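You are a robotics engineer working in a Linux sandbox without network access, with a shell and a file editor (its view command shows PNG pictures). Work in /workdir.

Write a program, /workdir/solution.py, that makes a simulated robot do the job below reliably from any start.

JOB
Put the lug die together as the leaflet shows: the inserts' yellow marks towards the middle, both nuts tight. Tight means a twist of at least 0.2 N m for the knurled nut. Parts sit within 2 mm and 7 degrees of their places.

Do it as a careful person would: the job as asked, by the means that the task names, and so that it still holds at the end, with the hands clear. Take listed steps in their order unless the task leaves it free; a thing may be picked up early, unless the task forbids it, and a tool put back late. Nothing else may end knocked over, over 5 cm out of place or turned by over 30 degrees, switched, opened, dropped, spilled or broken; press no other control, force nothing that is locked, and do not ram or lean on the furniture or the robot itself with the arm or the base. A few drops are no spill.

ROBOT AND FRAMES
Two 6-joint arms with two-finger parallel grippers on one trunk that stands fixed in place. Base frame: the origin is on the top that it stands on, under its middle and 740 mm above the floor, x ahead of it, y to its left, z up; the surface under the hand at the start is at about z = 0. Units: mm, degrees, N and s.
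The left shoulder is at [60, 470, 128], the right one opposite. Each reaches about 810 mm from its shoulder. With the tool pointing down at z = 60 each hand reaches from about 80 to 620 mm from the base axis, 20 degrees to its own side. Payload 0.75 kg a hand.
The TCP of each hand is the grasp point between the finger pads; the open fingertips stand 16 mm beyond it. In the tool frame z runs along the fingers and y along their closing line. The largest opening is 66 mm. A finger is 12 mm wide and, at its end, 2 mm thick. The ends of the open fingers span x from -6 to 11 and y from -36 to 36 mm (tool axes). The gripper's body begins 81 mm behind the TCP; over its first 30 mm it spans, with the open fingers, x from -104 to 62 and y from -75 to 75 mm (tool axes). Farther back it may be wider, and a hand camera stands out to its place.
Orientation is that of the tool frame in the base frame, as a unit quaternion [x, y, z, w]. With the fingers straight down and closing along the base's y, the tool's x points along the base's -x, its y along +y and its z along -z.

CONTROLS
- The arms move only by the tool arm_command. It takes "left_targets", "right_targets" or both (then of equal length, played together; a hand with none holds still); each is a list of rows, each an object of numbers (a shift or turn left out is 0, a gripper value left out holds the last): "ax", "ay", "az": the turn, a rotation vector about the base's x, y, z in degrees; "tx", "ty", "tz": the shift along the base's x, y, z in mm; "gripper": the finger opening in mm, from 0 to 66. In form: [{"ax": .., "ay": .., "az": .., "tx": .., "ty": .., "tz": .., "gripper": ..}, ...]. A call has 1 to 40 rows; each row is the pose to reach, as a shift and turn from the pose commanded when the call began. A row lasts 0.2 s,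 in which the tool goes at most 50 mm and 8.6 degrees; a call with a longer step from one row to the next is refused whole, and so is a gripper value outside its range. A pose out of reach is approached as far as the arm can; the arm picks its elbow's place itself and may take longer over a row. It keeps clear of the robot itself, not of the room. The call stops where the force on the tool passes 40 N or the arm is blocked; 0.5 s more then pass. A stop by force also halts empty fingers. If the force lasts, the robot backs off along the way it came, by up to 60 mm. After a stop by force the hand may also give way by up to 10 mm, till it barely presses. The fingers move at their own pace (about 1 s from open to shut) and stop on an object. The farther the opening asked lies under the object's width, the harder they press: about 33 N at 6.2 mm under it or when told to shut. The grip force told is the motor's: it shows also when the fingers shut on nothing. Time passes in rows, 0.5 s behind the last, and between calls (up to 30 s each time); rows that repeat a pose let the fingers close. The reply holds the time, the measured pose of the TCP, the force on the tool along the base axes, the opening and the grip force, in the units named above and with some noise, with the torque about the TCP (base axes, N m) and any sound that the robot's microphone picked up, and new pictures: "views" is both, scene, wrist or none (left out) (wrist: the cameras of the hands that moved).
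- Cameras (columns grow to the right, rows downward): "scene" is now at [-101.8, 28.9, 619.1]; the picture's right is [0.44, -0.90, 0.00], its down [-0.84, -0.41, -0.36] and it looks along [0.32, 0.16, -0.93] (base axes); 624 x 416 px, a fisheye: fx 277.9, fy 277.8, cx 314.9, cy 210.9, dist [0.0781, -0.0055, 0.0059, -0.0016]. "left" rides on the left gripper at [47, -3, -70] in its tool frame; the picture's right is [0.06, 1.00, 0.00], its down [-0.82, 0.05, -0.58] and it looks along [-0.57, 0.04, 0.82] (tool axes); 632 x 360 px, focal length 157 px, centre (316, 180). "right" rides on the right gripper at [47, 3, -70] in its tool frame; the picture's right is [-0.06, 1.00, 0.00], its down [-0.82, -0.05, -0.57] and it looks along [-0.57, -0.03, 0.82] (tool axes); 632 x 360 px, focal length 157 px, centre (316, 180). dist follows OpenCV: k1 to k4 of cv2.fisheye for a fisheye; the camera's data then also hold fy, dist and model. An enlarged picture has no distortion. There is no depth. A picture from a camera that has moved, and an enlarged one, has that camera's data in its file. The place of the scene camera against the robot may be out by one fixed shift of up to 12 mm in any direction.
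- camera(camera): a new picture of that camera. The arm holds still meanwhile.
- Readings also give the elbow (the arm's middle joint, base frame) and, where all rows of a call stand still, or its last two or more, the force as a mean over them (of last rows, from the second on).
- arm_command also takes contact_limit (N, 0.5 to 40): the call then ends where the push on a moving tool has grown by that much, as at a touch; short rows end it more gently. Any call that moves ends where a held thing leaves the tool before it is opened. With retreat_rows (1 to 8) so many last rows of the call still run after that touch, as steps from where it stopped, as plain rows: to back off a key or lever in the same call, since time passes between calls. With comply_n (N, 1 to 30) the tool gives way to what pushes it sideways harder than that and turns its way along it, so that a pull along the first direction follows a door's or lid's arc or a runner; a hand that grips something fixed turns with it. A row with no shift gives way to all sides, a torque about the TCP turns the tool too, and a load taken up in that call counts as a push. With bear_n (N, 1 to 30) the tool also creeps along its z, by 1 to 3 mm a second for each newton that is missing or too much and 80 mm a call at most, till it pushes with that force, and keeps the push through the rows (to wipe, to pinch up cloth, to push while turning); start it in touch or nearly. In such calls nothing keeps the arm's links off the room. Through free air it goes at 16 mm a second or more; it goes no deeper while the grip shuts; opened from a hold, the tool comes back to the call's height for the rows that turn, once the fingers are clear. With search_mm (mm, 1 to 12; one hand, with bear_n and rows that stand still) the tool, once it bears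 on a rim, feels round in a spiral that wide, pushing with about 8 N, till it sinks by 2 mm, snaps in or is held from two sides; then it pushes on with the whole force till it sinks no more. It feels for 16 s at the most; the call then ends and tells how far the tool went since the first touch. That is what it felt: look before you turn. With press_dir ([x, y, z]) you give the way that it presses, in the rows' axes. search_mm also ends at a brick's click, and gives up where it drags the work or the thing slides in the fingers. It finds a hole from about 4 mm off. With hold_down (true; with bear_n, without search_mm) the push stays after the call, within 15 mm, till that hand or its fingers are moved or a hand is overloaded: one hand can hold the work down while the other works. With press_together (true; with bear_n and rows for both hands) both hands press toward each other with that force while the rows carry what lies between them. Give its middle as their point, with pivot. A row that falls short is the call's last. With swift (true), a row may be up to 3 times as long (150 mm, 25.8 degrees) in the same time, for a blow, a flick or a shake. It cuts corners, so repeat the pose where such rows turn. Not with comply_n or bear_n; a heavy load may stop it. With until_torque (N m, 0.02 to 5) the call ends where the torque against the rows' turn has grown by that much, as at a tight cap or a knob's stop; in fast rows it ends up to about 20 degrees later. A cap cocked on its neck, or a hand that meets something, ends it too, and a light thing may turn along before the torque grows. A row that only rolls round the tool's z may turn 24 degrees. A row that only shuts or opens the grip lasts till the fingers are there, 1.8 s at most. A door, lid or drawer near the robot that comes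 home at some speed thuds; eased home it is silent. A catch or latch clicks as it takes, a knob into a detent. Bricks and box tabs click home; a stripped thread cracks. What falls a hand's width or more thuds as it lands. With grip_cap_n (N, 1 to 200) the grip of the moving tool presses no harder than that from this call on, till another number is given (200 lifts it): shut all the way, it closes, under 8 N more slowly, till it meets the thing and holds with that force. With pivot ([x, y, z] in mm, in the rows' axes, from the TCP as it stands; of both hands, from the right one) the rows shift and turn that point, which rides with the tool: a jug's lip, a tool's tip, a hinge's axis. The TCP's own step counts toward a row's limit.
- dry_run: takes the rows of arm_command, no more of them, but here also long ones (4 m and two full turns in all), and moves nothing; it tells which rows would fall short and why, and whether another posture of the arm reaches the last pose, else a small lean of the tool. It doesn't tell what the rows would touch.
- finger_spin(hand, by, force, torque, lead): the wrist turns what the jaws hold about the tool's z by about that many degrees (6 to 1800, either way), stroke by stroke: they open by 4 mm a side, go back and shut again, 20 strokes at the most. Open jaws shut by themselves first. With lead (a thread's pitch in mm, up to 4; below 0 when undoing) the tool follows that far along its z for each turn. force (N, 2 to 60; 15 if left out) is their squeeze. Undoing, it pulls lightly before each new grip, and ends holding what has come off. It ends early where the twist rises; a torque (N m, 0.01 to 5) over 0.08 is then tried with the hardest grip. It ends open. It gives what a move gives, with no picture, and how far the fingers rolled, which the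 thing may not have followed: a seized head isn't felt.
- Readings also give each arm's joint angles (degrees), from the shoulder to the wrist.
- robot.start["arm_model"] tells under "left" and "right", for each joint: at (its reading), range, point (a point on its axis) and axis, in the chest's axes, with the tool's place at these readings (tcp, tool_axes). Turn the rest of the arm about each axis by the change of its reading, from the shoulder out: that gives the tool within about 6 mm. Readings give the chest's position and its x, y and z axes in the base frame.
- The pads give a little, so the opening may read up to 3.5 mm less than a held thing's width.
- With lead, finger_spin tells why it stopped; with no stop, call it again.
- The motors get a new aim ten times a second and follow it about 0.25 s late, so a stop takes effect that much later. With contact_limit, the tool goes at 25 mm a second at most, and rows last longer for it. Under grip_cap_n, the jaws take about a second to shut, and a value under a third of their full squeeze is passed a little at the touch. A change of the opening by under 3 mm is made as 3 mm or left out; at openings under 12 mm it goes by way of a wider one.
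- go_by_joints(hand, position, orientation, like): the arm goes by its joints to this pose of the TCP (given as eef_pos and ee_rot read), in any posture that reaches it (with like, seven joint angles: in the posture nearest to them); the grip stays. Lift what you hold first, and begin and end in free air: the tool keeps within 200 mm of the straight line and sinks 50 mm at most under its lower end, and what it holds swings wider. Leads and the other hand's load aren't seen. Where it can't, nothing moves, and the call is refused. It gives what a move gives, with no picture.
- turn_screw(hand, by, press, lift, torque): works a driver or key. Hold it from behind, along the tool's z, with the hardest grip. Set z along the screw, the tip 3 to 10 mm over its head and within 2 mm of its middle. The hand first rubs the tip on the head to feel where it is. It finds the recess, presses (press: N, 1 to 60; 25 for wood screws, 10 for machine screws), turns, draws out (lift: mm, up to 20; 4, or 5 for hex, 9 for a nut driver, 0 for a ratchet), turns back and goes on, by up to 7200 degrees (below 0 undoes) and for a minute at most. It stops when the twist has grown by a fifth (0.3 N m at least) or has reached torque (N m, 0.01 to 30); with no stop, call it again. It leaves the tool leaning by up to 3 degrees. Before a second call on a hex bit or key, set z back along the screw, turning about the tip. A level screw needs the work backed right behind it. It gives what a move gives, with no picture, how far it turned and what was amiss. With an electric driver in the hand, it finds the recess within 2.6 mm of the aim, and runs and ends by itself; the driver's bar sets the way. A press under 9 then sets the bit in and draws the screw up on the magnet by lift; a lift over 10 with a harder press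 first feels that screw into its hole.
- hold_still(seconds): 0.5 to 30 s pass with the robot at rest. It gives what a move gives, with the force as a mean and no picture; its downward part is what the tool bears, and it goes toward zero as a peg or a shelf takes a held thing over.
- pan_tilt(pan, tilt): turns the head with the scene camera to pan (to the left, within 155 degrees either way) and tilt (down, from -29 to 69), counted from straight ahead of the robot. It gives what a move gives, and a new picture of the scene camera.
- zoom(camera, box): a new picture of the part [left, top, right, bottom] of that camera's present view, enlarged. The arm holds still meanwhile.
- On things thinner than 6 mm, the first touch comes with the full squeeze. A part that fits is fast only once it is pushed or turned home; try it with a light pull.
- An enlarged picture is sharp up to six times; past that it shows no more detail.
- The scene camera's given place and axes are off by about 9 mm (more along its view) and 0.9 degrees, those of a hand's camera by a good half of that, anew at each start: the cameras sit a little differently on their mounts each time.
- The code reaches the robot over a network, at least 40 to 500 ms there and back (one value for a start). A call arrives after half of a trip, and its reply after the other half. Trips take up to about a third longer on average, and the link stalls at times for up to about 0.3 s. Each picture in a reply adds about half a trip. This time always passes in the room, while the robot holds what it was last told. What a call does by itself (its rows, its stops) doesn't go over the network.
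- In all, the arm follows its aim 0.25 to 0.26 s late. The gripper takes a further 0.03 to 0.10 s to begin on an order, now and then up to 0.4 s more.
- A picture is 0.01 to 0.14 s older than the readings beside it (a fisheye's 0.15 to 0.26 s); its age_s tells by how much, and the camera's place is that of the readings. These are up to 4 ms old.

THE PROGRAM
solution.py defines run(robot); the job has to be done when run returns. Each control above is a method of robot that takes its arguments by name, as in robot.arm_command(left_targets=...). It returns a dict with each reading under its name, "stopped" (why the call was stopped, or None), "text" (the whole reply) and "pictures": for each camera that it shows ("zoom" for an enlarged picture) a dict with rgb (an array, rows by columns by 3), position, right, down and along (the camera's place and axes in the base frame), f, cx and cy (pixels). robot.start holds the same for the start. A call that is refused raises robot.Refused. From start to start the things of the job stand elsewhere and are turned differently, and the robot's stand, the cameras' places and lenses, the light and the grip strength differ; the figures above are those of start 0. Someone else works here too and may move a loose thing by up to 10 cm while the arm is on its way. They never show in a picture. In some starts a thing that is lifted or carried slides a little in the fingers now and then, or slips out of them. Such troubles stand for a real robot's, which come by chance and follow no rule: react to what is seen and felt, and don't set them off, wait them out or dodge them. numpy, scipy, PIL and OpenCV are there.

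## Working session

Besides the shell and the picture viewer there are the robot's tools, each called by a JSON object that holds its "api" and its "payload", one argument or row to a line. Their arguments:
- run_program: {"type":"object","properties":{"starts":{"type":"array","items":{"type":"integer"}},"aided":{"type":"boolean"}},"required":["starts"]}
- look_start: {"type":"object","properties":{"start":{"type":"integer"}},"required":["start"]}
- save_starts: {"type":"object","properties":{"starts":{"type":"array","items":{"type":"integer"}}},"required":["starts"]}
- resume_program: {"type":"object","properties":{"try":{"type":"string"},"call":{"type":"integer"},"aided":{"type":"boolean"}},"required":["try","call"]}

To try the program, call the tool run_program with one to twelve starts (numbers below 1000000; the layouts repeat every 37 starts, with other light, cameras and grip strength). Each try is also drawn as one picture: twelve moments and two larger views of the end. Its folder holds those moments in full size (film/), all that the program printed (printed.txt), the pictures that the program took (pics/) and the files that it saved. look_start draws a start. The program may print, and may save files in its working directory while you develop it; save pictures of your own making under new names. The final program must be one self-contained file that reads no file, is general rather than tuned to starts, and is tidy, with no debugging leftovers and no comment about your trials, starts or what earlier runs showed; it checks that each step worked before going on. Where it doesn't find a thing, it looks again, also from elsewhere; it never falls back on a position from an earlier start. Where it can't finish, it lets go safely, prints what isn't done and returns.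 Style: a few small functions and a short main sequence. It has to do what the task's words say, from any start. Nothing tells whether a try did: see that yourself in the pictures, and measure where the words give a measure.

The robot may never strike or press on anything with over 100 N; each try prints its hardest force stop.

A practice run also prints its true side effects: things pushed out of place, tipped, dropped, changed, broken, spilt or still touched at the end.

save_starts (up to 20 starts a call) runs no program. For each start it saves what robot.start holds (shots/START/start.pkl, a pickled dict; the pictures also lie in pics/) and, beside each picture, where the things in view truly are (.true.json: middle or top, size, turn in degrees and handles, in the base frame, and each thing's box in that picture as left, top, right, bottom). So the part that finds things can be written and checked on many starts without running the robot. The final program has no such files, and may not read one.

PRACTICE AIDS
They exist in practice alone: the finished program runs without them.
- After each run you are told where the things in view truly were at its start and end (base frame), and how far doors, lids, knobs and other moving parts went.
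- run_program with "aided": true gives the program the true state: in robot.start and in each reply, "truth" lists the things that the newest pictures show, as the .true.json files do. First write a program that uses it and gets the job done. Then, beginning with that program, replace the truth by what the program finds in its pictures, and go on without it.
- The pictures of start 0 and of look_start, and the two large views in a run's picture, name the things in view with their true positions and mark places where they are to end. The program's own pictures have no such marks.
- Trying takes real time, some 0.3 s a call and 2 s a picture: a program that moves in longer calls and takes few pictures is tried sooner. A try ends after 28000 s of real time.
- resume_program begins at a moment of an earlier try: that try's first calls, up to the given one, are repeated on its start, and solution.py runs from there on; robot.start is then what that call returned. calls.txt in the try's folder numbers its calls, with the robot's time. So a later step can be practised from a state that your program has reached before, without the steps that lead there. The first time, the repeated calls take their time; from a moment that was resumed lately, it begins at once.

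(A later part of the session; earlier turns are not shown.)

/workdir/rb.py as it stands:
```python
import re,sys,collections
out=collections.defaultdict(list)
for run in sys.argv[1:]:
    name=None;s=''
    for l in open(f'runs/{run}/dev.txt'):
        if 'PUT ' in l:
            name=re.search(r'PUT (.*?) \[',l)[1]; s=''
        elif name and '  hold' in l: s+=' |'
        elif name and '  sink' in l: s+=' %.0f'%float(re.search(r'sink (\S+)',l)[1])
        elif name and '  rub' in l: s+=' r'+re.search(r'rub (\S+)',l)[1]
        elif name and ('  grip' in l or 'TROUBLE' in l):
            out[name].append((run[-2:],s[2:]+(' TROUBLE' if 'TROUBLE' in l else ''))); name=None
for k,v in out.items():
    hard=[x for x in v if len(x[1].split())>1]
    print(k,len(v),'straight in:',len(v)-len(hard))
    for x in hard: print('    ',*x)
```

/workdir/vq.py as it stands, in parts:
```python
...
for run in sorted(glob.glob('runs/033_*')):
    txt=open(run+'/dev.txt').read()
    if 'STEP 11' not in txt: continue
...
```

```bash
cd /workdir; cat src/a_geometry.py src/b_parts.py
```

```text
"""Puts the lug die together in the leaflet's order.

The head camera maps the table, each arm is calibrated by looking at a large part, and every
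pick and placement is aimed by fitting edge models of the parts to the hand camera's pictures.
Units are mm and degrees; a pose is a 4 x 4 matrix, and a part's frame lies in its underside.
"""
from contextlib import suppress
from dataclasses import dataclass
from itertools import groupby, product

import cv2
import numpy as np
from numpy.linalg import inv, norm
from scipy.optimize import least_squares
from scipy.spatial.transform import Rotation


class Trouble(Exception):
    """A step did not go as intended."""


# ---------------------------------------------------------------- poses

def frame(position=(0, 0, 0), turn=(0, 0, 0)):
    pose = np.eye(4)
    pose[:3, :3] = cv2.Rodrigues(np.radians(np.array(turn, float)))[0]
    pose[:3, 3] = position
    return pose


def at(x=0, y=0, z=0, yaw=0):
    return frame((x, y, z), (0, 0, yaw))


def twist(six):
    return frame(six[:3], six[3:])


def untwist(pose):
    return np.r_[pose[:3, 3], np.degrees(cv2.Rodrigues(pose[:3, :3].copy())[0].ravel())]


def apply(pose, points):
    return np.asarray(points, float) @ pose[:3, :3].T + pose[:3, 3]


def between(start, end):
    """Shift and turn from one pose to another, in the outer frame's axes."""
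    return np.r_[end[:3, 3] - start[:3, 3], untwist(end @ inv(start))[3:]]


def shifted(pose, six):
    out = frame(turn=six[3:]) @ pose
    out[:3, 3] = pose[:3, 3] + six[:3]
    return out


def raised(pose, height):
    return at(z=height) @ pose


def beyond(vector, zone):
    """What is left of the vector outside a zone round nought."""
    return vector * max(0, 1 - zone / (norm(vector) + 1e-9))


def level(pose, z=0):
    return at(pose[0, 3], pose[1, 3], z, np.degrees(np.arctan2(pose[1, 0], pose[0, 0])))


DOWN = frame(turn=(0, 180, 0))


# ---------------------------------------------------------------- shapes

def line(a, b, step=2.0):
    """Edge samples as rows of point and direction."""
    a, b = np.array(a, float), np.array(b, float)
    n = max(2, round(norm(b - a) / step))
    return np.c_[a + np.outer((np.arange(n) + .5) / n, b - a), np.tile((b - a) / norm(b - a), (n, 1))]


def ring(x, y, z, r):
    a = np.linspace(0, 2 * np.pi, int(16 + 2 * r), endpoint=False)
    return np.c_[x + r * np.cos(a), y + r * np.sin(a), z + 0 * a, -np.sin(a), np.cos(a), 0 * a]


def corners(z, length, width, x=0, y=0):
    return [(x + i * length / 2, y + j * width / 2, z) for i, j in ((1, 1), (-1, 1), (-1, -1), (1, -1))]


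def loop(points, step=2.0):
    return np.vstack([line(points[i - 1], point, step) for i, point in enumerate(points)])


def cuboid(length, width, height):
    low, high = corners(0, length, width), corners(height, length, width)
    return np.vstack([loop(low, 4), loop(high), *map(line, low, high)])


def block(x0, x1, y0, y1, z0, z1):
    """A convex solid: planes whose rows times (x, y, z, 1) are all negative inside."""
    return np.c_[np.r_[np.eye(3), -np.eye(3)], [-x1, -y1, -z1, x0, y0, z0]]


def slab(length, width, height):
    return block(-length / 2, length / 2, -width / 2, width / 2, 0, height)


class Shape:
    """Edges, convex solids, and upright rods given as (x, y, z0, z1, r0, r1)."""

    def __init__(self, edges=(), solids=(), rods=()):
        self.edges = np.vstack([np.zeros((0, 6)), *edges])
        self.solids, self.rods = list(solids), list(rods)

    def __add__(self, other):
        return Shape([self.edges, other.edges], self.solids + other.solids, self.rods + other.rods)

    def moved(self, pose):
        edges = np.c_[apply(pose, self.edges[:, :3]), self.edges[:, 3:] @ pose[:3, :3].T]
        rods = [(*apply(pose, (x, y, z0)), apply(pose, (x, y, z1))[2], r0, r1)
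                for x, y, z0, z1, r0, r1 in self.rods]
        return Shape([edges], [planes @ inv(pose) for planes in self.solids], rods)

    def points(self):
        """Points all over the edges and rods."""
        rings = [ring(x, y, z0 + t * (z1 - z0), r0 + t * (r1 - r0))[::2] for x, y, z0, z1, r0, r1 in self.rods
                 for t in np.linspace(0, 1, int((z1 - z0) / 8) + 2)]
        return np.vstack([self.edges, *rings])[:, :3]

    def outline(self, eye):
        """The edges, and the rods' flanks as seen from the eye."""
        out = [self.edges]
        for x, y, z0, z1, r0, r1 in self.rods:
            cos = (r0 + (r1 - r0) * (eye[2] - z0) / (z1 - z0)) / (np.hypot(eye[0] - x, eye[1] - y) + 1e-6)
            for side in (1, -1) if abs(cos) < .97 else ():
                a = np.arctan2(eye[1] - y, eye[0] - x) + side * np.arccos(cos)
                out.append(line((x + r0 * np.cos(a), y + r0 * np.sin(a), z0),
                                (x + r1 * np.cos(a), y + r1 * np.sin(a), z1), 1.5))
        return np.vstack(out)

    def hides(self, points, eye, slack=.2):
        rays = eye - points + 1e-7
        hidden = np.zeros(len(points), bool)
        for planes in self.solids:
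            rate = rays @ planes[:, :3].T
            t = -(points @ planes[:, :3].T + planes[:, 3] + slack) / rate
            hidden |= np.where(rate < 0, t, 0).max(1) < np.where(rate > 0, t, 1).min(1)
        for x, y, z0, z1, r0, r1 in self.rods:
            a, b = (z0 + slack - points[:, 2]) / rays[:, 2], (z1 - slack - points[:, 2]) / rays[:, 2]
            first, last = np.maximum(np.minimum(a, b), 0), np.minimum(np.maximum(a, b), 1)
            off = points[:, :2] - (x, y)
            t = np.clip(-(off * rays[:, :2]).sum(1) / (rays[:, :2] ** 2).sum(1), first, last)
            radius = r0 + (r1 - r0) * (points[:, 2] + t * rays[:, 2] - z0) / (z1 - z0) - slack
            hidden |= (first < last) & (norm(off + t[:, None] * rays[:, :2], axis=1) < radius)
        return hidden

    def distance(self, points):
        """About how near the points come to the solids; negative inside."""
        return min((points @ planes[:, :3].T + planes[:, 3]).max(1).min(initial=99) for planes in self.solids)


def plate(length, width, height, *edges, rods=()):
    return Shape([cuboid(length, width, height), *edges], [slab(length, width, height)], rods)


def turned(*steps, rings=()):
    """A round part from (z0, z1, r0, r1) sections and (z, r) rims."""
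    return Shape([ring(0, 0, z, r) for z, r in rings], rods=[(0, 0, *step) for step in steps])


TIP, PAD = 15.5, 3.0  # the fingertips' z and the pads' middle x, in the tool frame


def fingers(gap, margin=0.0):
    solids = []
    for s in (1, -1):
        planes = np.array([(0, -s, 0, gap / 2), (0, s, .43, -gap / 2 - 1.5 - .43 * TIP), (0, s, 0, -gap / 2 - 25),
                           (1, 0, .2, -8.5 - .2 * TIP), (-1, 0, .36, -2.5 - .36 * TIP), (0, 0, 1, -TIP), (0, 0, -1, -85)])
        solids.append(planes / norm(planes[:, :3], axis=1, keepdims=True) - (0, 0, 0, margin))
    return Shape(solids=solids)


PALM = Shape(solids=[block(-36, 34, -60, 60, -85, -48), block(-28, 28, -75, 75, -112, -80),
                     block(28, 62, -14, 14, -100, -66), block(-104, -28, -32, 32, -150, -103),
                     block(-36, 36, -36, 36, -240, -110)])
OPEN_HAND = PALM + fingers(66)


# ---------------------------------------------------------------- the parts

BOTH = (1, -1)
PIN_PLACES = [(26.5 * i, 13 * j) for i, j in product(BOTH, BOTH)]
BASE_TOP, POCKET = 17.0, 7.0
GREY, DARK, BRASS, BLUE = (.33, 1.1), (.2, .75), (1.3, 9), (-9, -.18)
ROUND, HALF_TURN, ONE_WAY = range(0, 360, 15), (0, 180), (0,)


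@dataclass
class Kind:
    shape: Shape
    turns: tuple          # turns about z that leave it the same
    face: tuple = None    # length, width and height of the face by which it is found on the mat
    tone: tuple = None    # that face's range of log red/blue, counted from the mat's
    count: int = 1
    width: float = 0      # between the fingers
    tips: float = 0       # height of the fingertips over its underside when held
    mass: float = 0       # kg

    def span(self, grasp):
        """The width between the fingers, which may also close along its length."""
        return self.width if abs(grasp[1, 1]) > .5 else self.face[0]

    def opening(self, grasp=DOWN):
        return min(66., max(13., self.span(grasp) + 10.))

    @property
    def hover(self):
        """How far the hand rises from a grip for the fingertips to be well over the part."""
        return self.shape.points()[:, 2].max() - self.tips + 24

    def grasps(self, crosswise):
        """The ways to hold it, as (lean about the closing line, tool pose in its frame)."""
        spins = HALF_TURN if self.turns is ONE_WAY else ONE_WAY
        if crosswise and self.turns is not ROUND and self.face[0] < 50:
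            spins = range(0, 360, 90)
        for lean, spin in product((0, 15, -15, 30, -30), spins):
            lift = 5.5 * abs(np.sin(np.radians(lean))) * (self.tips > 0)
            yield lean, at(z=self.tips + lift, yaw=spin) @ frame(turn=(0, lean, 0)) @ DOWN @ at(-PAD, 0, -TIP)


def base_shape():
    uprights = [(s * x, s * y, top, r, tip) for s in BOTH for x, y, top, r, tip in
                ((63, 0, 86, 3.95, 3.1), (40.5, 0, 51, 2.9, 2.2), (63, 18, 25.5, 2.4, 1.45))]
    return plate(180, 85, BASE_TOP, *[ring(x, y, top, tip) for x, y, top, _, tip in uprights],
                 rods=[(x, y, BASE_TOP, top - 1.2, r, r) for x, y, top, r, _ in uprights])


def holder_shape():
    edges = [cuboid(150, 54, 14), loop(corners(14, 86, 43)), *[ring(63 * s, 0, 14, 4.4) for s in BOTH],
             *[ring(x, y, POCKET, 2.7) for x, y in PIN_PLACES]]
    return Shape(edges, [slab(150, 54, POCKET), block(43, 75, -27, 27, 0, 14), block(-75, -43, -27, 27, 0, 14),
                         block(-75, 75, 21.5, 27, 0, 14), block(-75, 75, -27, -21.5, 0, 14)])


def insert_shape():
    edges = [cuboid(31.65, 40.65, 16), ring(0, 13, 16, 2.6), ring(0, -13, 13, 2.6), ring(0, 4.4, 13, 2.85),
             loop(corners(16, 12, 29.6, 0, -3.8)), loop(corners(16, 6.2, 12.4, 11.8, 9.3), 1)]
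    return Shape(edges, [slab(32, 41, 13), block(6, 16, -20.5, 20.5, 0, 16), block(-16, -6, -20.5, 20.5, 0, 16)])


KINDS = {
    'die base': Kind(base_shape(), HALF_TURN, (180, 85, BASE_TOP), GREY),
    'pin stand': Kind(plate(135, 75, 14, *[ring(-49.5 + 33 * i, 20, 14, 4.6) for i in range(4)],
                            *[ring(-49.5 + 33 * i, -20, 14, 2.9) for i in range(2)], ring(35, -20, 14, 4.5)),
                      ONE_WAY, (135, 75, 14), GREY),
    'holder plate': Kind(holder_shape(), HALF_TURN, (150, 54, 14), GREY, 1, 54, 2, .67),
    'ejector plate': Kind(plate(99.75, 49.75, 10, *[ring(40.5 * s, 0, 10, 3.3) for s in BOTH],
                                *[ring(x, y, 10, 4.4) for x, y in PIN_PLACES]),
                          HALF_TURN, (100, 50, 10), BRASS, 1, 50, 1.5, .4),
    'washer rest': Kind(plate(100, 40, 4.7, rods=[(25 * s, 0, 4.7, 14, 5, 5) for s in BOTH]),
                        HALF_TURN, (100, 40, 4), GREY),
    'insert': Kind(insert_shape(), ONE_WAY, (32, 41, 16), (.33, 9), 2, 41, 9, .15),
    'rail': Kind(plate(21.45, 55.45, 34, ring(0, 0, 34, 4.4), *[ring(0, 18 * s, 34, 2.9) for s in BOTH]),
                 HALF_TURN, (22, 56, 34), DARK, 2, 56, 16, .3),
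    'runner block': Kind(plate(19.75, 40.75, 16, ring(0, 0, 16, 4.4)), HALF_TURN, (20, 41, 16), BRASS, 1, 41, 9, .1),
    'nut': Kind(turned((0, 12, 8, 8), (12, 22, 13.6, 13.6), rings=[(22, 13.85), (22, 4.3), (12, 13.85)]),
                ROUND, (27, 27, 22), BRASS, 2, 27, 11),
    'spring': Kind(turned((1, 22, 6, 6), rings=[(22.5, 6.1), (22.5, 3.6), (1, 6.1)]),
                   ROUND, (12, 12, 20), BLUE, 2, 12, 14.5),
    'sprue cone': Kind(turned(rings=[(30.6, 2)]), ROUND, (4, 4, 30), (.3, 1.1), 1, 12, 11),
    'ejector pin': Kind(turned((.5, 7, 3.95, 3.95), (7, 50, 2, 2), rings=[(7, 3.95), (.5, 3.95), (51, 1.35)]),
                        ROUND, width=4, tips=24),
    'core pin': Kind(turned((1, 5, 2.3, 2.3), (18, 23, 2.3, 2.3), rings=[(24, 1.7), (.8, 2.3)]), ROUND, width=5, tips=15),
    'washer': Kind(turned((0, 2, 8.95, 8.95), rings=[(2, 8.95), (2, 4.5)]), ROUND, width=17.5, tips=-4),
}
STOCK = {
    'pin stand': [('ejector pin', at(-49.5 + 33 * i, 20, 6)) for i in range(4)]
    + [('core pin', at(-49.5 + 33 * i, -20, 5)) for i in range(2)],
    'washer rest': [('washer', at(25 * s, 0, 14)) for s in BOTH],
}
LEAFLET = Shape([line((.51 * z, -210, z), (.51 * z, 210, z), 8) for z in range(0, 266, 12)])
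LEAFLET_RIM = Shape([loop([(0, -210, 0), (0, 210, 0), (135, 210, 265), (135, -210, 265)], 4)])
POLE_FOOT = Shape([ring(6, 0, 4, 53.5)])
POLE = POLE_FOOT + Shape([ring(6, 0, 45, 50), *[ring(6 - .2 * z, 0, z, 28) for z in range(50, 400, 12)]])
ARM_FOOT = Shape([ring(0, 0, 0, 112), ring(0, 0, 20, 112), *[ring(0, 0, z, 80)[::3] for z in range(30, 190, 15)]])
KEEP_OUT = Shape([ring(0, 0, z, np.interp(z, (30, 150), (130, 80)))[::4] for z in range(0, 190, 15)])  # round an arm's foot
WALL = Shape([line((0, -600, z), (0, 600, z), 20) for z in range(60, 330, 20)])
LEFT_WALL, BEHIND_LEAFLET = 572, 195  # the bench stands in a corner
ROBOT = [POLE, *[ARM_FOOT.moved(at(60, 470 * s)) for s in BOTH]]


class Thing:
    """A part on the mat, or in a host, in whose frame its place is then given."""

    def __init__(self, name, place, host=None):
        self.name, self.kind, self.place, self.host = name, KINDS[name], place, host
        self.guests = [Thing(guest, pose, self) for guest, pose in STOCK.get(name, ())]

    @property
    def pose(self):
        return self.host.pose @ self.place if self.host else self.place

    @property
    def shape(self):
        """With its guests. The runner block can slide in its pocket, so it only blocks the sight."""
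        shapes = [(guest.name, guest.kind.shape.moved(guest.place)) for guest in self.guests]
        return sum((Shape(solids=shape.solids) if name == 'runner block' else shape for name, shape in shapes), self.kind.shape)
```

```bash
cd /workdir; cat src/c_vision.py
```

```text
# ---------------------------------------------------------------- fitting shapes to pictures

def camera_pose(picture):
    pose = frame(picture['position'])
    u, _, v = np.linalg.svd(np.c_[picture['right'], picture['down'], picture['along']])
    pose[:3, :3] = u @ v
    return pose


class View:
    """A pinhole picture, its camera's pose, and the (shape, pose) pairs that may block the sight."""

    def __init__(self, picture, pose, blockers=()):
        self.rgb, self.f, self.pose, self.blockers = picture['rgb'], picture['f'], pose, list(blockers)
        self.centre = np.array([picture['cx'], picture['cy']]) - .5
        self.gradients = {}

    def project(self, points):
        local = apply(inv(self.pose), points)
        return local[..., :2] / np.maximum(local[..., 2:], 1e-3) * self.f + self.centre

    def ray(self, pixel):
        ray = self.pose[:3, :3] @ np.r_[(pixel - self.centre) / self.f, 1]
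        return ray / norm(ray)

    def ground(self, pixel, z):
        ray = self.ray(pixel)
        return self.pose[:3, 3] + ray * (z - self.pose[2, 3]) / ray[2]

    def contrast(self, pixels, normals, blur):
        """Edge strength across each normal, at a row of pixels for each."""
        if blur not in self.gradients:
            image = cv2.GaussianBlur(np.log(self.rgb.astype('f4') + 30), (0, 0), blur)
            self.gradients[blur] = [cv2.Sobel(image, cv2.CV_32F, *d, scale=5 * blur) for d in ((1, 0), (0, 1))]
        gx, gy = (cv2.remap(g, pixels.astype('f4'), None, cv2.INTER_LINEAR) for g in self.gradients[blur])
        nx, ny = normals.T.astype('f4')[..., None, None]
        return np.maximum(norm(gx * nx + gy * ny, axis=2) - .7 * norm(gx * ny - gy * nx, axis=2), 0)

    def visible(self, shape, pose):
        """The shape's edge points that show, with their pixels and the edges' normals there."""
        eye = self.pose[:3, 3]
        edges = shape.outline(apply(inv(pose), eye))
        pixels = self.project(apply(pose, edges[:, :3]))
        keep = ((pixels > 3) & (pixels < np.array(self.rgb.shape[1::-1]) - 4)).all(1)
        for other, place in [(shape, pose), *self.blockers]:
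            keep[keep] = ~other.hides(apply(inv(place) @ pose, edges[keep, :3]), apply(inv(place), eye))
        edges, pixels = edges[keep], pixels[keep]
        along = self.project(apply(pose, edges[:, :3] + .1 * edges[:, 3:])) - pixels
        return edges[:, :3], pixels, along[:, ::-1] * (1, -1) / (norm(along, axis=1, keepdims=True) + 1e-9)

    def nearest_edges(self, pixels, normals, reach):
        """For each pixel, the offset along its normal to an edge of the picture, and a weight."""
        t = np.linspace(-reach, reach, 2 * int(min(reach * 1.5, 20)) + 1)
        g = self.contrast(pixels[:, None] + t[:, None] * normals[:, None], normals, 1.0 if reach < 7 else 1.5)
        peak = (g[:, 1:-1] >= g[:, :-2]) & (g[:, 1:-1] > g[:, 2:])
        k = np.argmax(peak * g[:, 1:-1] / (g[:, 1:-1] + 2.5) * np.exp(-1.5 * (t[1:-1] / reach) ** 2), 1)
        i = np.arange(len(k))
        a, b, c = g[i, k], g[i, k + 1], g[i, k + 2]
        offset = t[k + 1] + (t[1] - t[0]) * np.clip((a - c) / np.minimum(2 * (a - 2 * b + c), -1e-6), -.5, .5)
        return offset, peak[i, k] * np.clip((b - .4) / 2, 0, 1)

    def sweep(self, shape, pose, reach, yaws=(0,)):
        """Slides the shape over the picture by up to reach mm; gives the pose that meets most edges."""
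        eye = self.pose[:3, 3]
        span = reach * self.f / apply(inv(self.pose), pose[:3, 3])[2]
        blur = max(1.5, round(span / 16))
        slides = np.array(list(product(np.arange(-span, span + .1, blur), repeat=2)))
        slides = slides[norm(slides, axis=1) <= span]
        best, found = -1, pose
        for yaw in yaws:
            _, pixels, normals = self.visible(shape, pose @ at(yaw=yaw))
            if len(pixels) < 5:
                continue
            thin = slice(None, None, max(1, len(pixels) // 150))
            g = self.contrast(pixels[thin, None] + slides, normals[thin], blur)
            score = (g / (g + 2.5)).mean(0) * (1 - .15 * (norm(slides, axis=1) / span) ** 2)
            if score.max() > best:
                middle = pixels.mean(0)
                swing = np.degrees(np.cross(self.ray(middle), self.ray(middle + slides[score.argmax()])))
                best, found = score.max(), frame(eye, swing) @ frame(-eye) @ pose @ at(yaw=yaw)
        return found

    def fit(self, shape, prior, sigma, reach=0, yaws=(0,)):
        """The shape's pose near a prior (sigma: its doubt in the shape's axes), and the share of edges met."""
        pose = self.sweep(shape, prior, reach, yaws) if reach else prior
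        belief = np.diag(1 / np.square(sigma))
        grain = max(1, self.f / norm(pose[:3, 3] - self.pose[:3, 3]) / 4.5)
        for span in np.array([12, 8, 6, 4, 3, 3]) * grain:
            points, pixels, normals = self.visible(shape, pose)
            if len(points) < 5:
                return prior, 0.0
            offset, weight = self.nearest_edges(pixels, normals, span)
            slope = np.stack([((self.project(apply(pose @ twist(d * .01), points)) - pixels) * normals).sum(1) * 100
                              for d in np.eye(6)], 1)
            pull, step = belief @ untwist(inv(pose) @ prior), np.zeros(6)
            for scale in (span / 2, span / 3, span / 4, span / 4):
                w = weight / (1 + ((offset - slope @ step) / max(scale, .8 * grain)) ** 2) / max(2.5, span / 2 / grain) ** 2
                step = np.linalg.solve(slope.T @ (slope * w[:, None]) + belief, slope.T @ (w * offset) + pull)
            pose = pose @ twist(step)
        return pose, np.mean(weight * (np.abs(offset - slope @ step) < 1.5 * grain))

    def find(self, shape, prior, sigma, reach, enough):
        """Fits from guesses scattered round the prior until enough of the edges are met."""
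        scatter, best = np.random.default_rng(0), (prior, 0.0)
        for attempt in range(12):
            guess = prior @ twist(scatter.normal(size=6) * sigma * .5 * (attempt > 0))
            pose, _ = self.fit(shape, guess, sigma, reach, np.linspace(-.6, .6, 3) * sigma[5])
            best = max(best, self.fit(shape, pose, sigma, 3), key=lambda fit: fit[1])
            if best[1] > enough:
                break
        return best


# ---------------------------------------------------------------- mapping the table with the head camera

MAP_SCALE, MAP_FAR, MAP_NEAR, MAP_SIDE = 1.5, 660, -120, 500
ON_MAT = (20, 20, .05, .02, .02, 10)


def fisheye_pixel(picture, point):
    local = apply(inv(camera_pose(picture)), point)
    angle = np.arctan2(norm(local[:2]), local[2])
    angle *= 1 + sum(k * angle ** (2 * i + 2) for i, k in enumerate(picture['dist']))
    return np.array([picture['cx'], picture['cy']]) + picture['f'] * angle * local[:2] / norm(local[:2])


def photograph_table(robot, pan):
    """Enlarged pictures of the head camera, joined into one that looks straight down."""
    whole = robot.pan_tilt(pan=pan, tilt=64)['pictures']['scene']
    tiles, size = [], np.array(whole['rgb'].shape[1::-1])
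    for x, y in product((20, 230, 480), (-340, -110, 110, 350)):
        u, v = np.clip(fisheye_pixel(whole, (x, y, 0)), 53, size - 53).astype(int).tolist()
        tiles.append(robot.zoom(camera='scene', box=[u - 53, v - 53, u + 53, v + 53])['pictures']['zoom'])
    return join_tiles(tiles)


def join_tiles(tiles):
    x, y, z = tiles[0]['position']
    rgb = np.zeros((int((MAP_FAR - MAP_NEAR) * MAP_SCALE), int(2 * MAP_SIDE * MAP_SCALE), 3), 'u1')
    view = View(dict(rgb=rgb, f=z * MAP_SCALE, cx=(MAP_SIDE - y) * MAP_SCALE, cy=(MAP_FAR - x) * MAP_SCALE),
                at(x, y, z, 90) @ DOWN)
    square = corners(0, 300, 300, 250)
    for tile in tiles:
        source = View(tile, camera_pose(tile))
        warp = cv2.getPerspectiveTransform(source.project(square).astype('f4'), view.project(square).astype('f4'))
        cv2.warpPerspective(tile['rgb'], warp, rgb.shape[1::-1], rgb, cv2.INTER_LINEAR, cv2.BORDER_TRANSPARENT)
    return view


def warmth_of(view):
    """Log of red over blue, counted from the mat's."""
    logs = np.log(cv2.GaussianBlur(view.rgb.astype('f4'), (0, 0), 1) + 8)
    warmth = logs[..., 0] - logs[..., 2]
    return (warmth - np.median(warmth[::8, ::8])) * view.rgb.any(2)


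def blank(warmth, view, shape, pose, margin=2):
    hull = cv2.convexHull(view.project(apply(pose, shape.points())).astype('i4'))
    cv2.fillConvexPoly(warmth, hull, 0)
    cv2.polylines(warmth, [hull], True, 0, int(2 * margin * MAP_SCALE))


def find_leaflet(view, warmth):
    """The pose of the leaflet's foot: the near side of the one patch that is wider than any part."""
    wide = cv2.morphologyEx((warmth > .3).astype('u1'), cv2.MORPH_OPEN, np.ones((160, 160), 'u1'))
    wide[view.project((200, 0, 0))[1].astype(int):] = 0
    hull = cv2.approxPolyDP(cv2.convexHull(cv2.findNonZero(wide)), 8, True)[:, 0] if wide.any() else []
    points = [view.ground(pixel, 0) for pixel in hull]
    sides = [sorted((points[i - 1], b), key=lambda p: p[1]) for i, b in enumerate(points) if norm(points[i - 1] - b) > 300]
    if not sides:
        raise Trouble('the leaflet is not in sight')
    a, b = min(sides, key=lambda side: side[0][0] + side[1][0])
    guess = at(*(a + b) / 2, np.degrees(np.arctan2(a[0] - b[0], b[1] - a[1])))
    return level(view.fit(LEAFLET_RIM, guess, (20, 60, .05, .02, .02, 5), 70, range(-4, 5, 2))[0])


def likely_places(view, warmth, kind):
    """Poses, best first, at which a patch of the kind's size and colour shows."""
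    length, width, z = kind.face
    shrink = int(np.clip(width / 8, 1, 4))
    scale = view.f / (view.pose[2, 3] - z) / shrink
    patch = cv2.resize(((warmth > kind.tone[0]) & (warmth < kind.tone[1])).astype('f4'), None,
                       fx=1 / shrink, fy=1 / shrink, interpolation=cv2.INTER_AREA)
    half = int((np.hypot(length, width) / 2 + 6 + length / 25) * scale)
    v, u = np.mgrid[-half:half + 1, -half:half + 1] / scale
    yaws = [0] if kind.turns is ROUND else range(0, 180, 6)
    scores = []
    for a in np.radians(yaws):
        out = np.hypot(u, v) - width / 2 if kind.turns is ROUND else np.maximum(
            np.abs(v * np.cos(a) + u * np.sin(a)) - length / 2, np.abs(u * np.cos(a) - v * np.sin(a)) - width / 2)
        inside, around = out < 0, np.abs(out - 3.5 - length / 25) < 2
        scores.append(cv2.filter2D(patch, -1, (inside / inside.sum() - around / around.sum()).astype('f4')))
    best, which = np.max(scores, 0), np.argmax(scores, 0)
    for _ in range(kind.count + 4):
        _, score, _, (u, v) = cv2.minMaxLoc(best)
        if score < .5:
            return
        yield at(*view.ground((np.array([u, v]) + .5) * shrink - .5, z)[:2], 0, yaws[which[v, u]]), score
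        cv2.circle(best, (u, v), int(max(width, 14) * .8 * scale), 0, -1)


def find_parts(view, warmth, name, count):
    """Up to count parts of this kind; what is found is blanked out of the warmth picture."""
    kind, fits, found = KINDS[name], [], []
    yaws = (0,) if kind.turns is ROUND else (-4, -2, 0, 2, 4)
    for guess, score in likely_places(view, warmth, kind):
        for flip in (0, 180) if kind.turns is ONE_WAY else (0,):
            pose, met = view.fit(kind.shape, guess @ at(yaw=flip), ON_MAT, 3 + kind.face[0] / 10, yaws)
            fits.append((score + met, met, level(pose)))
    fits.sort(key=lambda fit: -fit[0])
    for total, met, pose in fits:
        apart = all(norm(pose[:3, 3] - thing.pose[:3, 3]) > max(kind.face[1], 10) for thing in found)
        if total > 1.42 and met > .55 and apart and len(found) < count:
            found.append(Thing(name, pose))
            blank(warmth, view, found[-1].shape, pose)
    return found


def head_camera_error(view, things):
    """The correction that puts the large parts flat on the mat and the pole's foot at the origin."""
    large = [thing for thing in things if thing.kind.face[0] >= 100]
    spots = np.array([view.fit(thing.kind.shape, thing.pose, (20, 20, 20, 1, 1, 5))[0][:3, 3] for thing in large])
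    rows = np.r_[np.c_[spots[:, :2], np.ones(len(spots))], np.diag([80, 80, .1])]
    slope_x, slope_y, height = np.linalg.lstsq(rows, np.r_[spots[:, 2], 0, 0, 0], rcond=None)[0]
    flatten = frame((0, 0, -height), np.degrees([-slope_y, slope_x, 0]))
    foot, met = view.fit(POLE_FOOT, inv(flatten), ON_MAT, 30)
    return frame(-apply(flatten, foot[:3, 3]) * (1, 1, 0) * (met > .4)) @ flatten


def follow_die(view, warmth, die):
    """Finds the partly built die again, near where it was."""
    fits = []
    for reach, yaws in ((4, (0,)), (110, range(-24, 25, 4))):
        pose, _ = view.fit(die.shape, die.pose, ON_MAT, reach, yaws)
        fits.append(view.fit(die.shape, pose, ON_MAT, 8, (-2, 0, 2)))
    pose, met = max(fits, key=lambda fit: fit[1])
    if met < .33:
        raise Trouble('the die is not in sight')
    die.place = level(pose)
    blank(warmth, view, die.shape, die.pose)
    return die


def read_table(view, wanted, die=None):
    """The leaflet's pose and the things on the mat; wanted tells how many of each kind to look for."""
    warmth = warmth_of(view)
    leaflet = find_leaflet(view, warmth)
    wall = cv2.morphologyEx((warmth > .3).astype('u1'), cv2.MORPH_OPEN, np.ones((1, 400), 'u1'))
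    warmth[wall > 0] = 0
    blank(warmth, view, LEAFLET, leaflet, 6)
    for shape in ROBOT:
        blank(warmth, view, shape, at(), 4)
    things = [follow_die(view, warmth, die)] if die else []
    for name, count in wanted.items():
        things += find_parts(view, warmth, name, count) if count > 0 else []
    return leaflet, things
```

```bash
cd /workdir; grep -n -E "TROUBLE|RECOVER|PUTDOWN|NOT SEATED|!!|WRING|slide in" runs/037_start*/dev.txt | sed 's/runs\/037_start//; s/\/dev.txt//' | cut -c1-210
```

```text
50:168:[683]   slide in 7 [-1.05  2.2  10.9  -0.91 -0.1  -0.28] along 2.3 F [3.4, -13.1, 3.6]
50:183:[734]   slide in 9 [ 0.31 -1.68 11.21 -0.01  0.16 -0.03] along 1.7 F [-4.2, 12.3, -3.3]
50:317:[1080]   !! arm_command stopped in row 26 (left hand): the torque grew by the amount asked; the commanded pose is now the measured one []
50:336:[1103]   WRING 0.49 in 20
50:368:[1172]   !! arm_command stopped in row 30 (right hand): the torque grew by the amount asked; the commanded pose is now the measured one []
50:387:[1192]   WRING 0.50 in 17
51:120:[465] TROUBLE fill Trouble the spring is not where it was 
51:121:[465] RECOVER
51:175:[651]   slide in 8 [-1.11  3.03 10.78 -0.87 -0.09 -0.45] along 3.0 F [3.1, -12.7, 2.7]
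51:190:[710]   slide in 6 [-0.35 -1.16  8.04 -0.33 -0.02  0.17] along 1.2 F [-3.1, 11.9, -3.2]
51:322:[1053]   !! arm_command stopped in row 27 (left hand): the torque grew by the amount asked; the commanded pose is now the measured one []
51:341:[1076]   WRING 0.41 in 20
51:373:[1148]   !! arm_command stopped in row 27 (right hand): the torque grew by the amount asked; the commanded pose is now the measured one []
51:392:[1172]   WRING 0.38 in 21
52:166:[626]   slide in 6 [-0.06  1.99 13.57 -0.65 -0.22 -0.1 ] along 2.0 F [2.9, -11.5, 8.5]
52:177:[680]   slide in 6 [-1.74  1.42 14.28 -1.13 -0.29  0.17] along 1.7 F [3.0, -11.9, 7.9]
52:194:[746]   slide in 8 [-0.5  -1.67 12.52 -0.19 -0.02 -0.03] along 1.6 F [-4.0, 13.0, -2.6]
52:328:[1101]   !! arm_command stopped in row 29 (left hand): the torque grew by the amount asked; the commanded pose is now the measured one []
52:347:[1122]   WRING 0.52 in 18
52:379:[1194]   !! arm_command stopped in row 28 (right hand): the torque grew by the amount asked; the commanded pose is now the measured one []
52:398:[1221]   WRING 0.57 in 24
53:151:[582] TROUBLE fill Trouble the runner block is not where it was 
53:152:[582] RECOVER
53:176:[691]   slide in 6 [-1.24  1.95  8.35 -0.03 -0.14  0.21] along 1.9 F [-3.7, -10.1, -2.5]
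53:188:[716] PUTDOWN
53:199:[782]   slide in 7 [-0.07 -1.87 16.27 -0.26 -0.49  0.26] along 1.9 F [-4.8, 13.4, -4.0]
53:257:[943] TROUBLE fill Trouble the washer was not gripped 
53:258:[943] RECOVER
53:271:[1004] TROUBLE fill Trouble the washer has slipped out 
53:272:[1004] RECOVER
53:279:[1027] NOT SEATED
53:283:[1031] NOT SEATED
53:287:[1036] NOT SEATED
53:291:[1040] NOT SEATED
53:292:[1040] TROUBLE fill Trouble the washer has not stayed in its place 
53:293:[1040] RECOVER
53:311:[1094] TROUBLE fill Trouble no washer is in sight 
53:312:[1094] RECOVER
53:315:[1112] TROUBLE fill Trouble no washer is in sight 
53:316:[1112] RECOVER
53:318:[1125] TROUBLE fill Trouble no washer is in sight 
53:319:[1125] RECOVER
53:321:[1138] TROUBLE fill Trouble no washer is in sight 
53:322:[1138] RECOVER
53:324:[1151] TROUBLE fill Trouble no washer is in sight 
55:135:[509] TROUBLE fill Trouble the holder plate is not where it was 
55:136:[509] RECOVER
55:173:[650]   slide in 6 [-0.56  1.17 13.07 -0.91 -0.3  -0.01] along 1.2 F [4.5, -13.6, 9.1]
55:188:[704]   slide in 6 [ 1.02 -1.02 10.93 -0.32 -0.3   0.07] along 1.2 F [-3.6, 9.8, -3.8]
55:275:[943]   !! arm_command stopped in row 6 (right hand): the held thing left the tool; the commanded pose is now the measured one []
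55:276:[943] TROUBLE fill Trouble the right arm was stopped: stopped in row 6 (right hand): the held thing left the tool; the commanded pose is now the measured one 
55:277:[943] RECOVER
55:334:[1107]   !! arm_command stopped in row 29 (left hand): the torque grew by the amount asked; the commanded pose is now the measured one []
55:353:[1130]   WRING 0.42 in 20
55:385:[1200]   !! arm_command stopped in row 26 (right hand): the torque grew by the amount asked; the commanded pose is now the measured one []
55:404:[1222]   WRING 0.48 in 19
74:35:[225] TROUBLE fill Trouble the ejector plate is not where it was 
74:36:[225] RECOVER
74:45:[258] PUTDOWN
74:185:[695]   slide in 7 [-0.82  2.64  9.79 -0.82 -0.32  0.08] along 2.8 F [3.6, -11.6, 2.7]
74:200:[751]   slide in 7 [ 0.62 -1.72 13.97 -0.59 -0.3   0.03] along 1.8 F [-4.5, 17.6, -4.4]
74:334:[1112]   !! arm_command stopped in row 29 (right hand): the torque grew by the amount asked; the commanded pose is now the measured one []
74:353:[1133]   WRING 0.39 in 18
74:385:[1197]   !! arm_command stopped in row 28 (right hand): the torque grew by the amount asked; the commanded pose is now the measured one []
74:404:[1220]   WRING 0.45 in 20
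75:166:[643]   slide in 9 [-0.97  1.87 11.84 -1.43 -0.37 -0.05] along 1.9 F [4.5, -12.5, 9.2]
75:177:[695]   slide in 8 [-0.57  1.31 11.09 -1.36 -0.49 -0.37] along 1.3 F [4.8, -11.5, 8.9]
75:194:[747]   slide in 8 [ 0.18 -2.02 11.52 -0.29 -0.16  0.1 ] along 2.0 F [-5.7, 11.8, -3.7]
75:262:[937] NOT SEATED
75:334:[1132]   !! arm_command stopped in row 28 (left hand): the torque grew by the amount asked; the commanded pose is now the measured one []
75:353:[1153]   WRING 0.54 in 18
75:385:[1222]   !! arm_command stopped in row 28 (right hand): the torque grew by the amount asked; the commanded pose is now the measured one []
75:404:[1246]   WRING 0.49 in 21
76:168:[665]   slide in 7 [-1.03  0.92  8.2  -0.03  0.18 -0.04] along 0.9 F [-3.0, -9.5, -2.3]
76:184:[723]   slide in 8 [-0.49 -2.71 13.09 -0.7  -0.18  0.01] along 2.7 F [-4.6, 12.6, 0.2]
76:195:[787]   slide in 7 [-0.37 -0.92  9.8  -0.36  0.09  0.07] along 0.9 F [-4.3, 10.2, -2.8]
76:327:[1126]   !! arm_command stopped in row 29 (left hand): the torque grew by the amount asked; the commanded pose is now the measured one []
76:346:[1145]   WRING 0.45 in 16
76:378:[1217]   !! arm_command stopped in row 27 (right hand): the torque grew by the amount asked; the commanded pose is now the measured one []
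76:397:[1240]   WRING 0.40 in 20
79:141:[543]   !! arm_command stopped in row 6 (right hand): the held thing left the tool; the commanded pose is now the measured one []
79:142:[543] TROUBLE fill Trouble the right arm was stopped: stopped in row 6 (right hand): the held thing left the tool; the commanded pose is now the measured one 
79:143:[543] RECOVER
79:185:[715]   slide in 7 [-1.45  1.42 13.18 -0.97 -0.14 -0.56] along 1.3 F [2.7, -13.8, 11.9]
79:200:[767]   slide in 7 [-0.07 -1.53 12.95 -0.43 -0.3   0.25] along 1.5 F [-2.5, 14.2, -2.8]
79:332:[1114]   !! arm_command stopped in row 28 (left hand): the torque grew by the amount asked; the commanded pose is now the measured one []
79:351:[1136]   WRING 0.33 in 19
79:383:[1202]   !! arm_command stopped in row 28 (right hand): the torque grew by the amount asked; the commanded pose is now the measured one []
79:402:[1224]   WRING 0.40 in 19
87:164:[659]   !! arm_command stopped in row 6 (left hand): the held thing left the tool; the commanded pose is now the measured one []
87:165:[659] TROUBLE fill Trouble the left arm was stopped: stopped in row 6 (left hand): the held thing left the tool; the commanded pose is now the measured one 
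87:166:[659] RECOVER
87:195:[756]   slide in 7 [-1.94  3.34 10.89 -0.71 -0.27 -0.27] along 3.6 F [4.0, -12.7, 2.5]
87:210:[807]   slide in 6 [-0.31  0.46 10.13 -0.58 -0.2   0.18] along -0.5 F [-3.8, 9.4, -3.5]
87:346:[1159]   !! arm_command stopped in row 26 (left hand): the torque grew by the amount asked; the commanded pose is now the measured one []
87:365:[1180]   WRING 0.50 in 18
87:397:[1244]   !! arm_command stopped in row 28 (right hand): the torque grew by the amount asked; the commanded pose is now the measured one []
87:416:[1263]   WRING 0.55 in 16
91:18:[156] TROUBLE fill Trouble the rail is out of reach 
91:19:[156] RECOVER
91:22:[174] TROUBLE fill Trouble the rail is out of reach 
91:23:[174] RECOVER
91:25:[187] TROUBLE fill Trouble the rail is out of reach 
91:26:[187] RECOVER
91:28:[200] TROUBLE fill Trouble the rail is out of reach 
91:29:[200] RECOVER
91:31:[213] TROUBLE fill Trouble the rail is out of reach 
93:3:[58] TROUBLE calibrate Trouble the left arm cannot be calibrated 
93:4:[58] RECOVER
93:8:[115] TROUBLE calibrate Trouble the left arm cannot be calibrated 
93:9:[115] RECOVER
93:13:[172] TROUBLE calibrate Trouble the left arm cannot be calibrated 
93:14:[172] RECOVER
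93:18:[229] TROUBLE calibrate Trouble the left arm cannot be calibrated 
93:19:[229] RECOVER
93:23:[286] TROUBLE calibrate Trouble the left arm cannot be calibrated 
```

```bash
cd /workdir; python3 rb.py $(cd runs; ls -d 037_*) 2>&1 | cut -c1-220; cat runs/037_start93/dev.txt | cut -c1-260 | head -60
```

```text
rail 21 straight in: 17
     50  50 r4 2
     55  50 r4 2
     79  49 r4 1
     87  49 r4 49 r6 49 r8 2
ejector plate 10 straight in: 10
ejector pin 40 straight in: 39
     79  8 | 2
spring 20 straight in: 20
holder plate 10 straight in: 3
     51  14 r4 11 r6 1
     52  35 r4 1
     53  12 r4 2
     74  15 r4 1
     75  34 r4 0
     79  15 r4 1
     87  35 r4 34 r6 15 r8 12 r4 12 r6 12 r8 12 r4 12 r6 11 r8 11 TROUBLE
runner block 10 straight in: 10
insert 20 straight in: 0
     50  14 1
     50  14 1
     51  14 1
     51  13 0
     52  14 13 r2 13 r3 13 r3 13 | 15 8 r2 1
     52  12 12 r2 -1
     53  13 1
     53  14 1
     55  13 0
     55  13 -0
     74  13 -1
     74  14 1
     75  12 12 r2 11 r3 11 r3 11 | 12 11 r2 -1
     75  13 1
     76  13 1
     76  13 13 r2 13 r3 13 r3 13 | 14 1
     79  14 1
     79  13 -0
     87  14 1
     87  13 -0
sprue cone 10 straight in: 9
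     75  11 | 2
core pin 20 straight in: 18
     55  10 | 2
     87  11 | 2
washer 20 straight in: 19
     53  21 TROUBLE
nut 18 straight in: 16
     50  10 r4 -0
     74  10 r4 -1
[19] SURVEY 15 [('die', 8, -161, 88), ('pin', 206, -261, -85), ('hol', 353, 10, 65), ('eje', 317, 278, 0), ('was', 315, -226, 92), ('ins', 171, 97, 122), ('ins', 166, 219, 75), ('rai', 312, 182, 136), ('rai', 260, -10, 10), ('run', 210, 356, 115), ('nut', 60, 
[58]   learn [ 0.44 -0.11  0.04 -0.36  0.59 -0.92 -3.5  -2.57 -3.35  0.64 -0.42 -0.16  4.39 -0.18  0.1 ] rms 3.15
[58] TROUBLE calibrate Trouble the left arm cannot be calibrated 
[58] RECOVER
[59]   grip 66 -> 65.9
[76] SURVEY 15 [('die', 8, -161, 88), ('pin', 206, -261, -85), ('hol', 353, 10, 65), ('eje', 317, 278, 0), ('was', 315, -226, 92), ('ins', 171, 97, 122), ('ins', 166, 219, 75), ('rai', 312, 182, 136), ('rai', 260, -10, 10), ('run', 210, 356, 115), ('nut', 60, 
[115]   learn [ 0.56  0.05 -0.2  -0.37  0.62 -0.83 -3.83 -2.61 -3.19  0.65 -0.42 -0.16  4.83  1.41  0.13] rms 3.27
[115] TROUBLE calibrate Trouble the left arm cannot be calibrated 
[115] RECOVER
[116]   grip 66 -> 65.9
[133] SURVEY 15 [('die', 8, -161, 88), ('pin', 206, -261, -85), ('hol', 353, 10, 65), ('eje', 317, 278, 0), ('was', 315, -226, 92), ('ins', 171, 97, 122), ('ins', 166, 219, 75), ('rai', 312, 182, 136), ('rai', 260, -10, 10), ('run', 210, 356, 115), ('nut', 60,
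[172]   learn [ 0.6   0.06 -0.23 -0.39  0.66 -0.74 -3.68 -2.65 -3.19  0.63 -0.4  -0.16  4.9   1.48  0.16] rms 3.19
[172] TROUBLE calibrate Trouble the left arm cannot be calibrated 
[172] RECOVER
[173]   grip 66 -> 65.9
[190] SURVEY 15 [('die', 8, -161, 88), ('pin', 206, -261, -85), ('hol', 353, 10, 65), ('eje', 317, 278, 0), ('was', 315, -226, 92), ('ins', 171, 97, 122), ('ins', 166, 219, 75), ('rai', 312, 182, 136), ('rai', 260, -10, 10), ('run', 210, 356, 115), ('nut', 60,
[229]   learn [ 0.63 -0.02 -0.09 -0.4   0.64 -0.73 -3.5  -2.51 -3.31  0.66 -0.43 -0.18  5.5   1.02  0.06] rms 3.07
[229] TROUBLE calibrate Trouble the left arm cannot be calibrated 
[229] RECOVER
[230]   grip 66 -> 65.9
[247] SURVEY 15 [('die', 8, -161, 88), ('pin', 206, -261, -85), ('hol', 353, 10, 65), ('eje', 317, 278, 0), ('was', 315, -226, 92), ('ins', 171, 97, 122), ('ins', 166, 219, 76), ('rai', 312, 182, 136), ('rai', 259, -10, 10), ('run', 210, 356, 115), ('nut', 60,
[286]   learn [ 0.83 -0.08  0.05 -0.46  0.63 -0.53 -3.48 -2.35 -3.77  0.68 -0.45 -0.2   7.36  1.08 -0.01] rms 2.88
[286] TROUBLE calibrate Trouble the left arm cannot be calibrated 
[286] Traceback (most recent call last):
  File "solution.py", line 1512, in run
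    for arm in cell.arms if LAST else (): cell.attempt(cell.calibrate, arm)
                                          ~~~~~~~~~~~~^^^^^^^^^^^^^^^^^^^^^
  File "solution.py", line 1285, in attempt
    return step(*details)
  File "solution.py", line 1474, in g
    try: return f(*a)
                ~^^^^
  File "solution.py", line 1011, in calibrate
    raise Trouble(f'the {arm.side} arm cannot be calibrated')
<run_path>.Trouble: the left arm cannot be calibrated
```

```bash
cd /workdir; ls runs/037_start93/fits | head -70 | tr '\n' ' '; cat off.py; cat mont.py | head -30; grep -h learn runs/03[1-7]_*/dev.txt | awk '{print $NF}' | sort -n | tr '\n' ' '
```

```text
0024.png 0024_001_find.jpg 0024_001_find.pkl 0024_002_find.jpg 0024_002_find.pkl 0029.png 0029_003_find.jpg 0029_003_find.pkl 0029_004_find.jpg 0029_004_find.pkl 0033.png 0033_005_find.jpg 0033_005_find.pkl 0033_006_find.jpg 0033_006_find.pkl 0038.png 0038_007_find.jpg 0038_007_find.pkl 0038_008_find.jpg 0038_008_find.pkl 0042.png 0042_009_find.jpg 0042_009_find.pkl 0042_010_find.jpg 0042_010_find.pkl 0048.png 0048_011_find.jpg 0048_011_find.pkl 0048_012_find.jpg 0048_012_find.pkl 0053.png 0053_013_find.jpg 0053_013_find.pkl 0053_014_find.jpg 0053_014_find.pkl 0058.png 0058_015_find.jpg 0058_015_find.pkl 0058_016_find.jpg 0058_016_find.pkl 0081.png 0081_017_find.jpg 0081_017_find.pkl 0081_018_find.jpg 0081_018_find.pkl 0086.png 0086_019_find.jpg 0086_019_find.pkl 0086_020_find.jpg 0086_020_find.pkl 0090.png 0090_021_find.jpg 0090_021_find.pkl 0090_022_find.jpg 0090_022_find.pkl 0095.png 0095_023_find.jpg 0095_023_find.pkl 0095_024_find.jpg 0095_024_find.pkl 0099.png 0099_025_find.jpg 0099_025_find.pkl 0099_026_find.jpg 0099_026_find.pkl 0105.png 0105_027_find.jpg 0105_027_find.pkl 0105_028_find.jpg 0105_028_find.pkl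 import sys,time,pickle,glob,os
for f in sorted(glob.glob('/workdir/src/[a-e]_*.py')): exec(open(f).read())
from mont import mont
np.set_printoptions(precision=2,suppress=True,linewidth=200)
def mk(d):
    s=Shape(); s.__dict__.update(d); return s
def getfit(f):
    n,ff,c,pose,bl,sh,prior,sigma,reach,yaws,out,met=pickle.load(open(f,'rb'))
    v=View(dict(rgb=cv2.imread(os.path.dirname(f)+f'/{n:04d}.png')[...,::-1].copy(),f=ff,cx=c[0]+.5,cy=c[1]+.5),pose,[(mk(b),p) for b,p in bl])
    return v,mk(sh),prior,sigma,reach,yaws,out,met,n
def draw(view, items, scale=1):
    im = cv2.resize(view.rgb[..., ::-1].copy(),None,fx=scale,fy=scale,interpolation=cv2.INTER_CUBIC)
    for k, (shape, T) in enumerate(items):
        for p in view.visible(shape, T)[1]: cv2.circle(im, tuple(np.round(((p+.5)*scale-.5) * 8).astype(int).tolist()), 4, [(255, 0, 255), (0, 255, 0)][k%2], -1, cv2.LINE_AA, 3)
    return im
class FakeRobot:
    def __init__(s,start): s.start=start
def start_of(run):
    return pickle.load(open(f'/workdir/shots/{int(run.split("start")[1])}/start.pkl','rb'))
def load_state(path):
    class Up(pickle.Unpickler):
        def persistent_load(s, p): return KINDS[p[1]] if p[0] == 'kind' else globals()[p[1]]
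    cell, seats, k, start, n = Up(open(path, 'rb')).load(); cell.robot = FakeRobot(start)
    if 'fixtures' in cell.__dict__:
        f=cell.__dict__.pop('fixtures'); a=sum(len(s.points()) for s in ROBOT[1:])+len(POLE.points())+4*30; b=len(LEAFLET.points()); w=len(WALL.points())
        cell.standing=[s.points() for s in ROBOT]+[f[-2*w-b:-2*w],f[-2*w:-w],f[-w:]]
    for a in cell.arms: a.robot = cell.robot; a.keep_out = apply(level(frame(a.pivots[0])), KEEP_OUT.points())
    return cell, seats, k, n
def trace(run, a, b, side, point=(PAD,0,TIP)):
    cell=load_state(sorted(glob.glob(f'runs/{run}/state*.pkl'))[-1])[0]; arm=cell.arms[side=='right']; T0=None
    for n,name,k,o in pickle.load(open(f'runs/{run}/log.pkl','rb')):
        if a<=n<=b and side+'_eef_pos' in o:
            arm.read(o); T=arm.tool(); T0=T if T0 is None else T0
            rows=k.get(side+'_targets',[{}]); last=np.array([rows[-1].get(x,0) for x in ('tx','ty','tz')])
            print(n,'%.1f'%o['time_s'],len(rows),last,'p',apply(T,point),'rot',between(T0,T)[3:],'F',o[side+'_wrist_force'],o[side+'_finger_gap'])
import sys, cv2, numpy as np
def mont(files, out, cols=2, scale=1.0):
    ims=[cv2.imread(f) if isinstance(f,str) else f for f in files]
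    ims=[cv2.resize(i,None,fx=scale,fy=scale,interpolation=cv2.INTER_AREA if scale<1 else cv2.INTER_CUBIC) for i in ims]
    h=max(i.shape[0] for i in ims); w=max(i.shape[1] for i in ims)
    rows=(len(ims)+cols-1)//cols
    M=np.zeros((rows*h,cols*w,3),np.uint8)
    for k,i in enumerate(ims):
        r,c=divmod(k,cols); M[r*h:r*h+i.shape[0],c*w:c*w+i.shape[1]]=i
    cv2.imwrite(out,M)
if __name__=='__main__':
    mont(sys.argv[4:],sys.argv[1],int(sys.argv[2]),float(sys.argv[3]))
0.58 0.63 0.63 0.69 0.71 0.71 0.74 0.75 0.76 0.76 0.76 0.78 0.78 0.80 0.81 0.83 0.83 0.84 0.85 0.87 0.87 0.88 0.88 0.88 0.91 0.91 0.91 0.91 0.91 0.94 0.95 0.96 0.96 0.97 0.97 0.99 0.99 0.99 1.00 1.05 1.06 1.07 1.09 1.09 1.09 1.10 1.11 1.12 1.15 1.17 1.18 1.19 1.19 1.19 1.21 1.22 1.24 1.24 1.26 1.27 1.28 1.29 1.31 1.33 1.34 1.36 1.36 1.43 1.44 1.45 1.45 1.45 1.46 1.49 1.55 1.63 1.70 2.30 2.88 3.07 3.15 3.19 3.27 
```

```bash
cd /workdir; f=runs/037_start93/fits; python3 mont.py /tmp/m.png 3 0.8 $f/0024_002_find.jpg $f/0029_004_find.jpg $f/0033_006_find.jpg $f/0038_008_find.jpg $f/0042_010_find.jpg $f/0048_012_find.jpg $f/0053_014_find.jpg $f/0058_016_find.jpg; grep -H learn runs/03[1-7]_*/dev.txt | awk '$NF>1.45' | cut -c1-200
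```

```text
runs/031_start39/dev.txt:[54]   learn [ 0.05  0.08 -0.6   2.82 -4.09  2.07 -0.64  3.39  5.84  0.21  0.   -0.08 -9.95  7.63  0.07] rms 1.63
runs/031_start56/dev.txt:[59]   learn [  0.97  -0.03  -0.17  -0.4    0.62  -0.77  -2.36  -3.22 -17.95   0.45  -0.     0.09   7.79   1.58  -0.27] rms 1.55
runs/032_start44/dev.txt:[100]   learn [ 1.12  0.43 -0.28 -3.56  1.48 -1.73  4.83  2.06  0.53  0.76 -0.19 -0.32  5.21  3.26 -0.59] rms 2.30
runs/032_start49/dev.txt:[96]   learn [-0.27 -0.05 -0.75  2.77  2.95  6.34  5.14  2.98 -9.32 -0.02  0.85  0.69 11.96 -5.26 -0.02] rms 1.49
runs/033_start53/dev.txt:[93]   learn [ -1.3   -0.2   -0.55   1.51   2.42  -0.63  -2.21   3.71 -12.32  -0.75   0.16   0.13  -2.42  -2.68  -0.49] rms 1.46
runs/037_start53/dev.txt:[93]   learn [ -1.26  -0.16  -0.6    1.51   2.44  -0.49  -2.47   3.38 -12.58  -0.87   0.18   0.16  -2.25  -2.92  -0.59] rms 1.70
runs/037_start93/dev.txt:[58]   learn [ 0.44 -0.11  0.04 -0.36  0.59 -0.92 -3.5  -2.57 -3.35  0.64 -0.42 -0.16  4.39 -0.18  0.1 ] rms 3.15
runs/037_start93/dev.txt:[115]   learn [ 0.56  0.05 -0.2  -0.37  0.62 -0.83 -3.83 -2.61 -3.19  0.65 -0.42 -0.16  4.83  1.41  0.13] rms 3.27
runs/037_start93/dev.txt:[172]   learn [ 0.6   0.06 -0.23 -0.39  0.66 -0.74 -3.68 -2.65 -3.19  0.63 -0.4  -0.16  4.9   1.48  0.16] rms 3.19
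runs/037_start93/dev.txt:[229]   learn [ 0.63 -0.02 -0.09 -0.4   0.64 -0.73 -3.5  -2.51 -3.31  0.66 -0.43 -0.18  5.5   1.02  0.06] rms 3.07
runs/037_start93/dev.txt:[286]   learn [ 0.83 -0.08  0.05 -0.46  0.63 -0.53 -3.48 -2.35 -3.77  0.68 -0.45 -0.2   7.36  1.08 -0.01] rms 2.88
```

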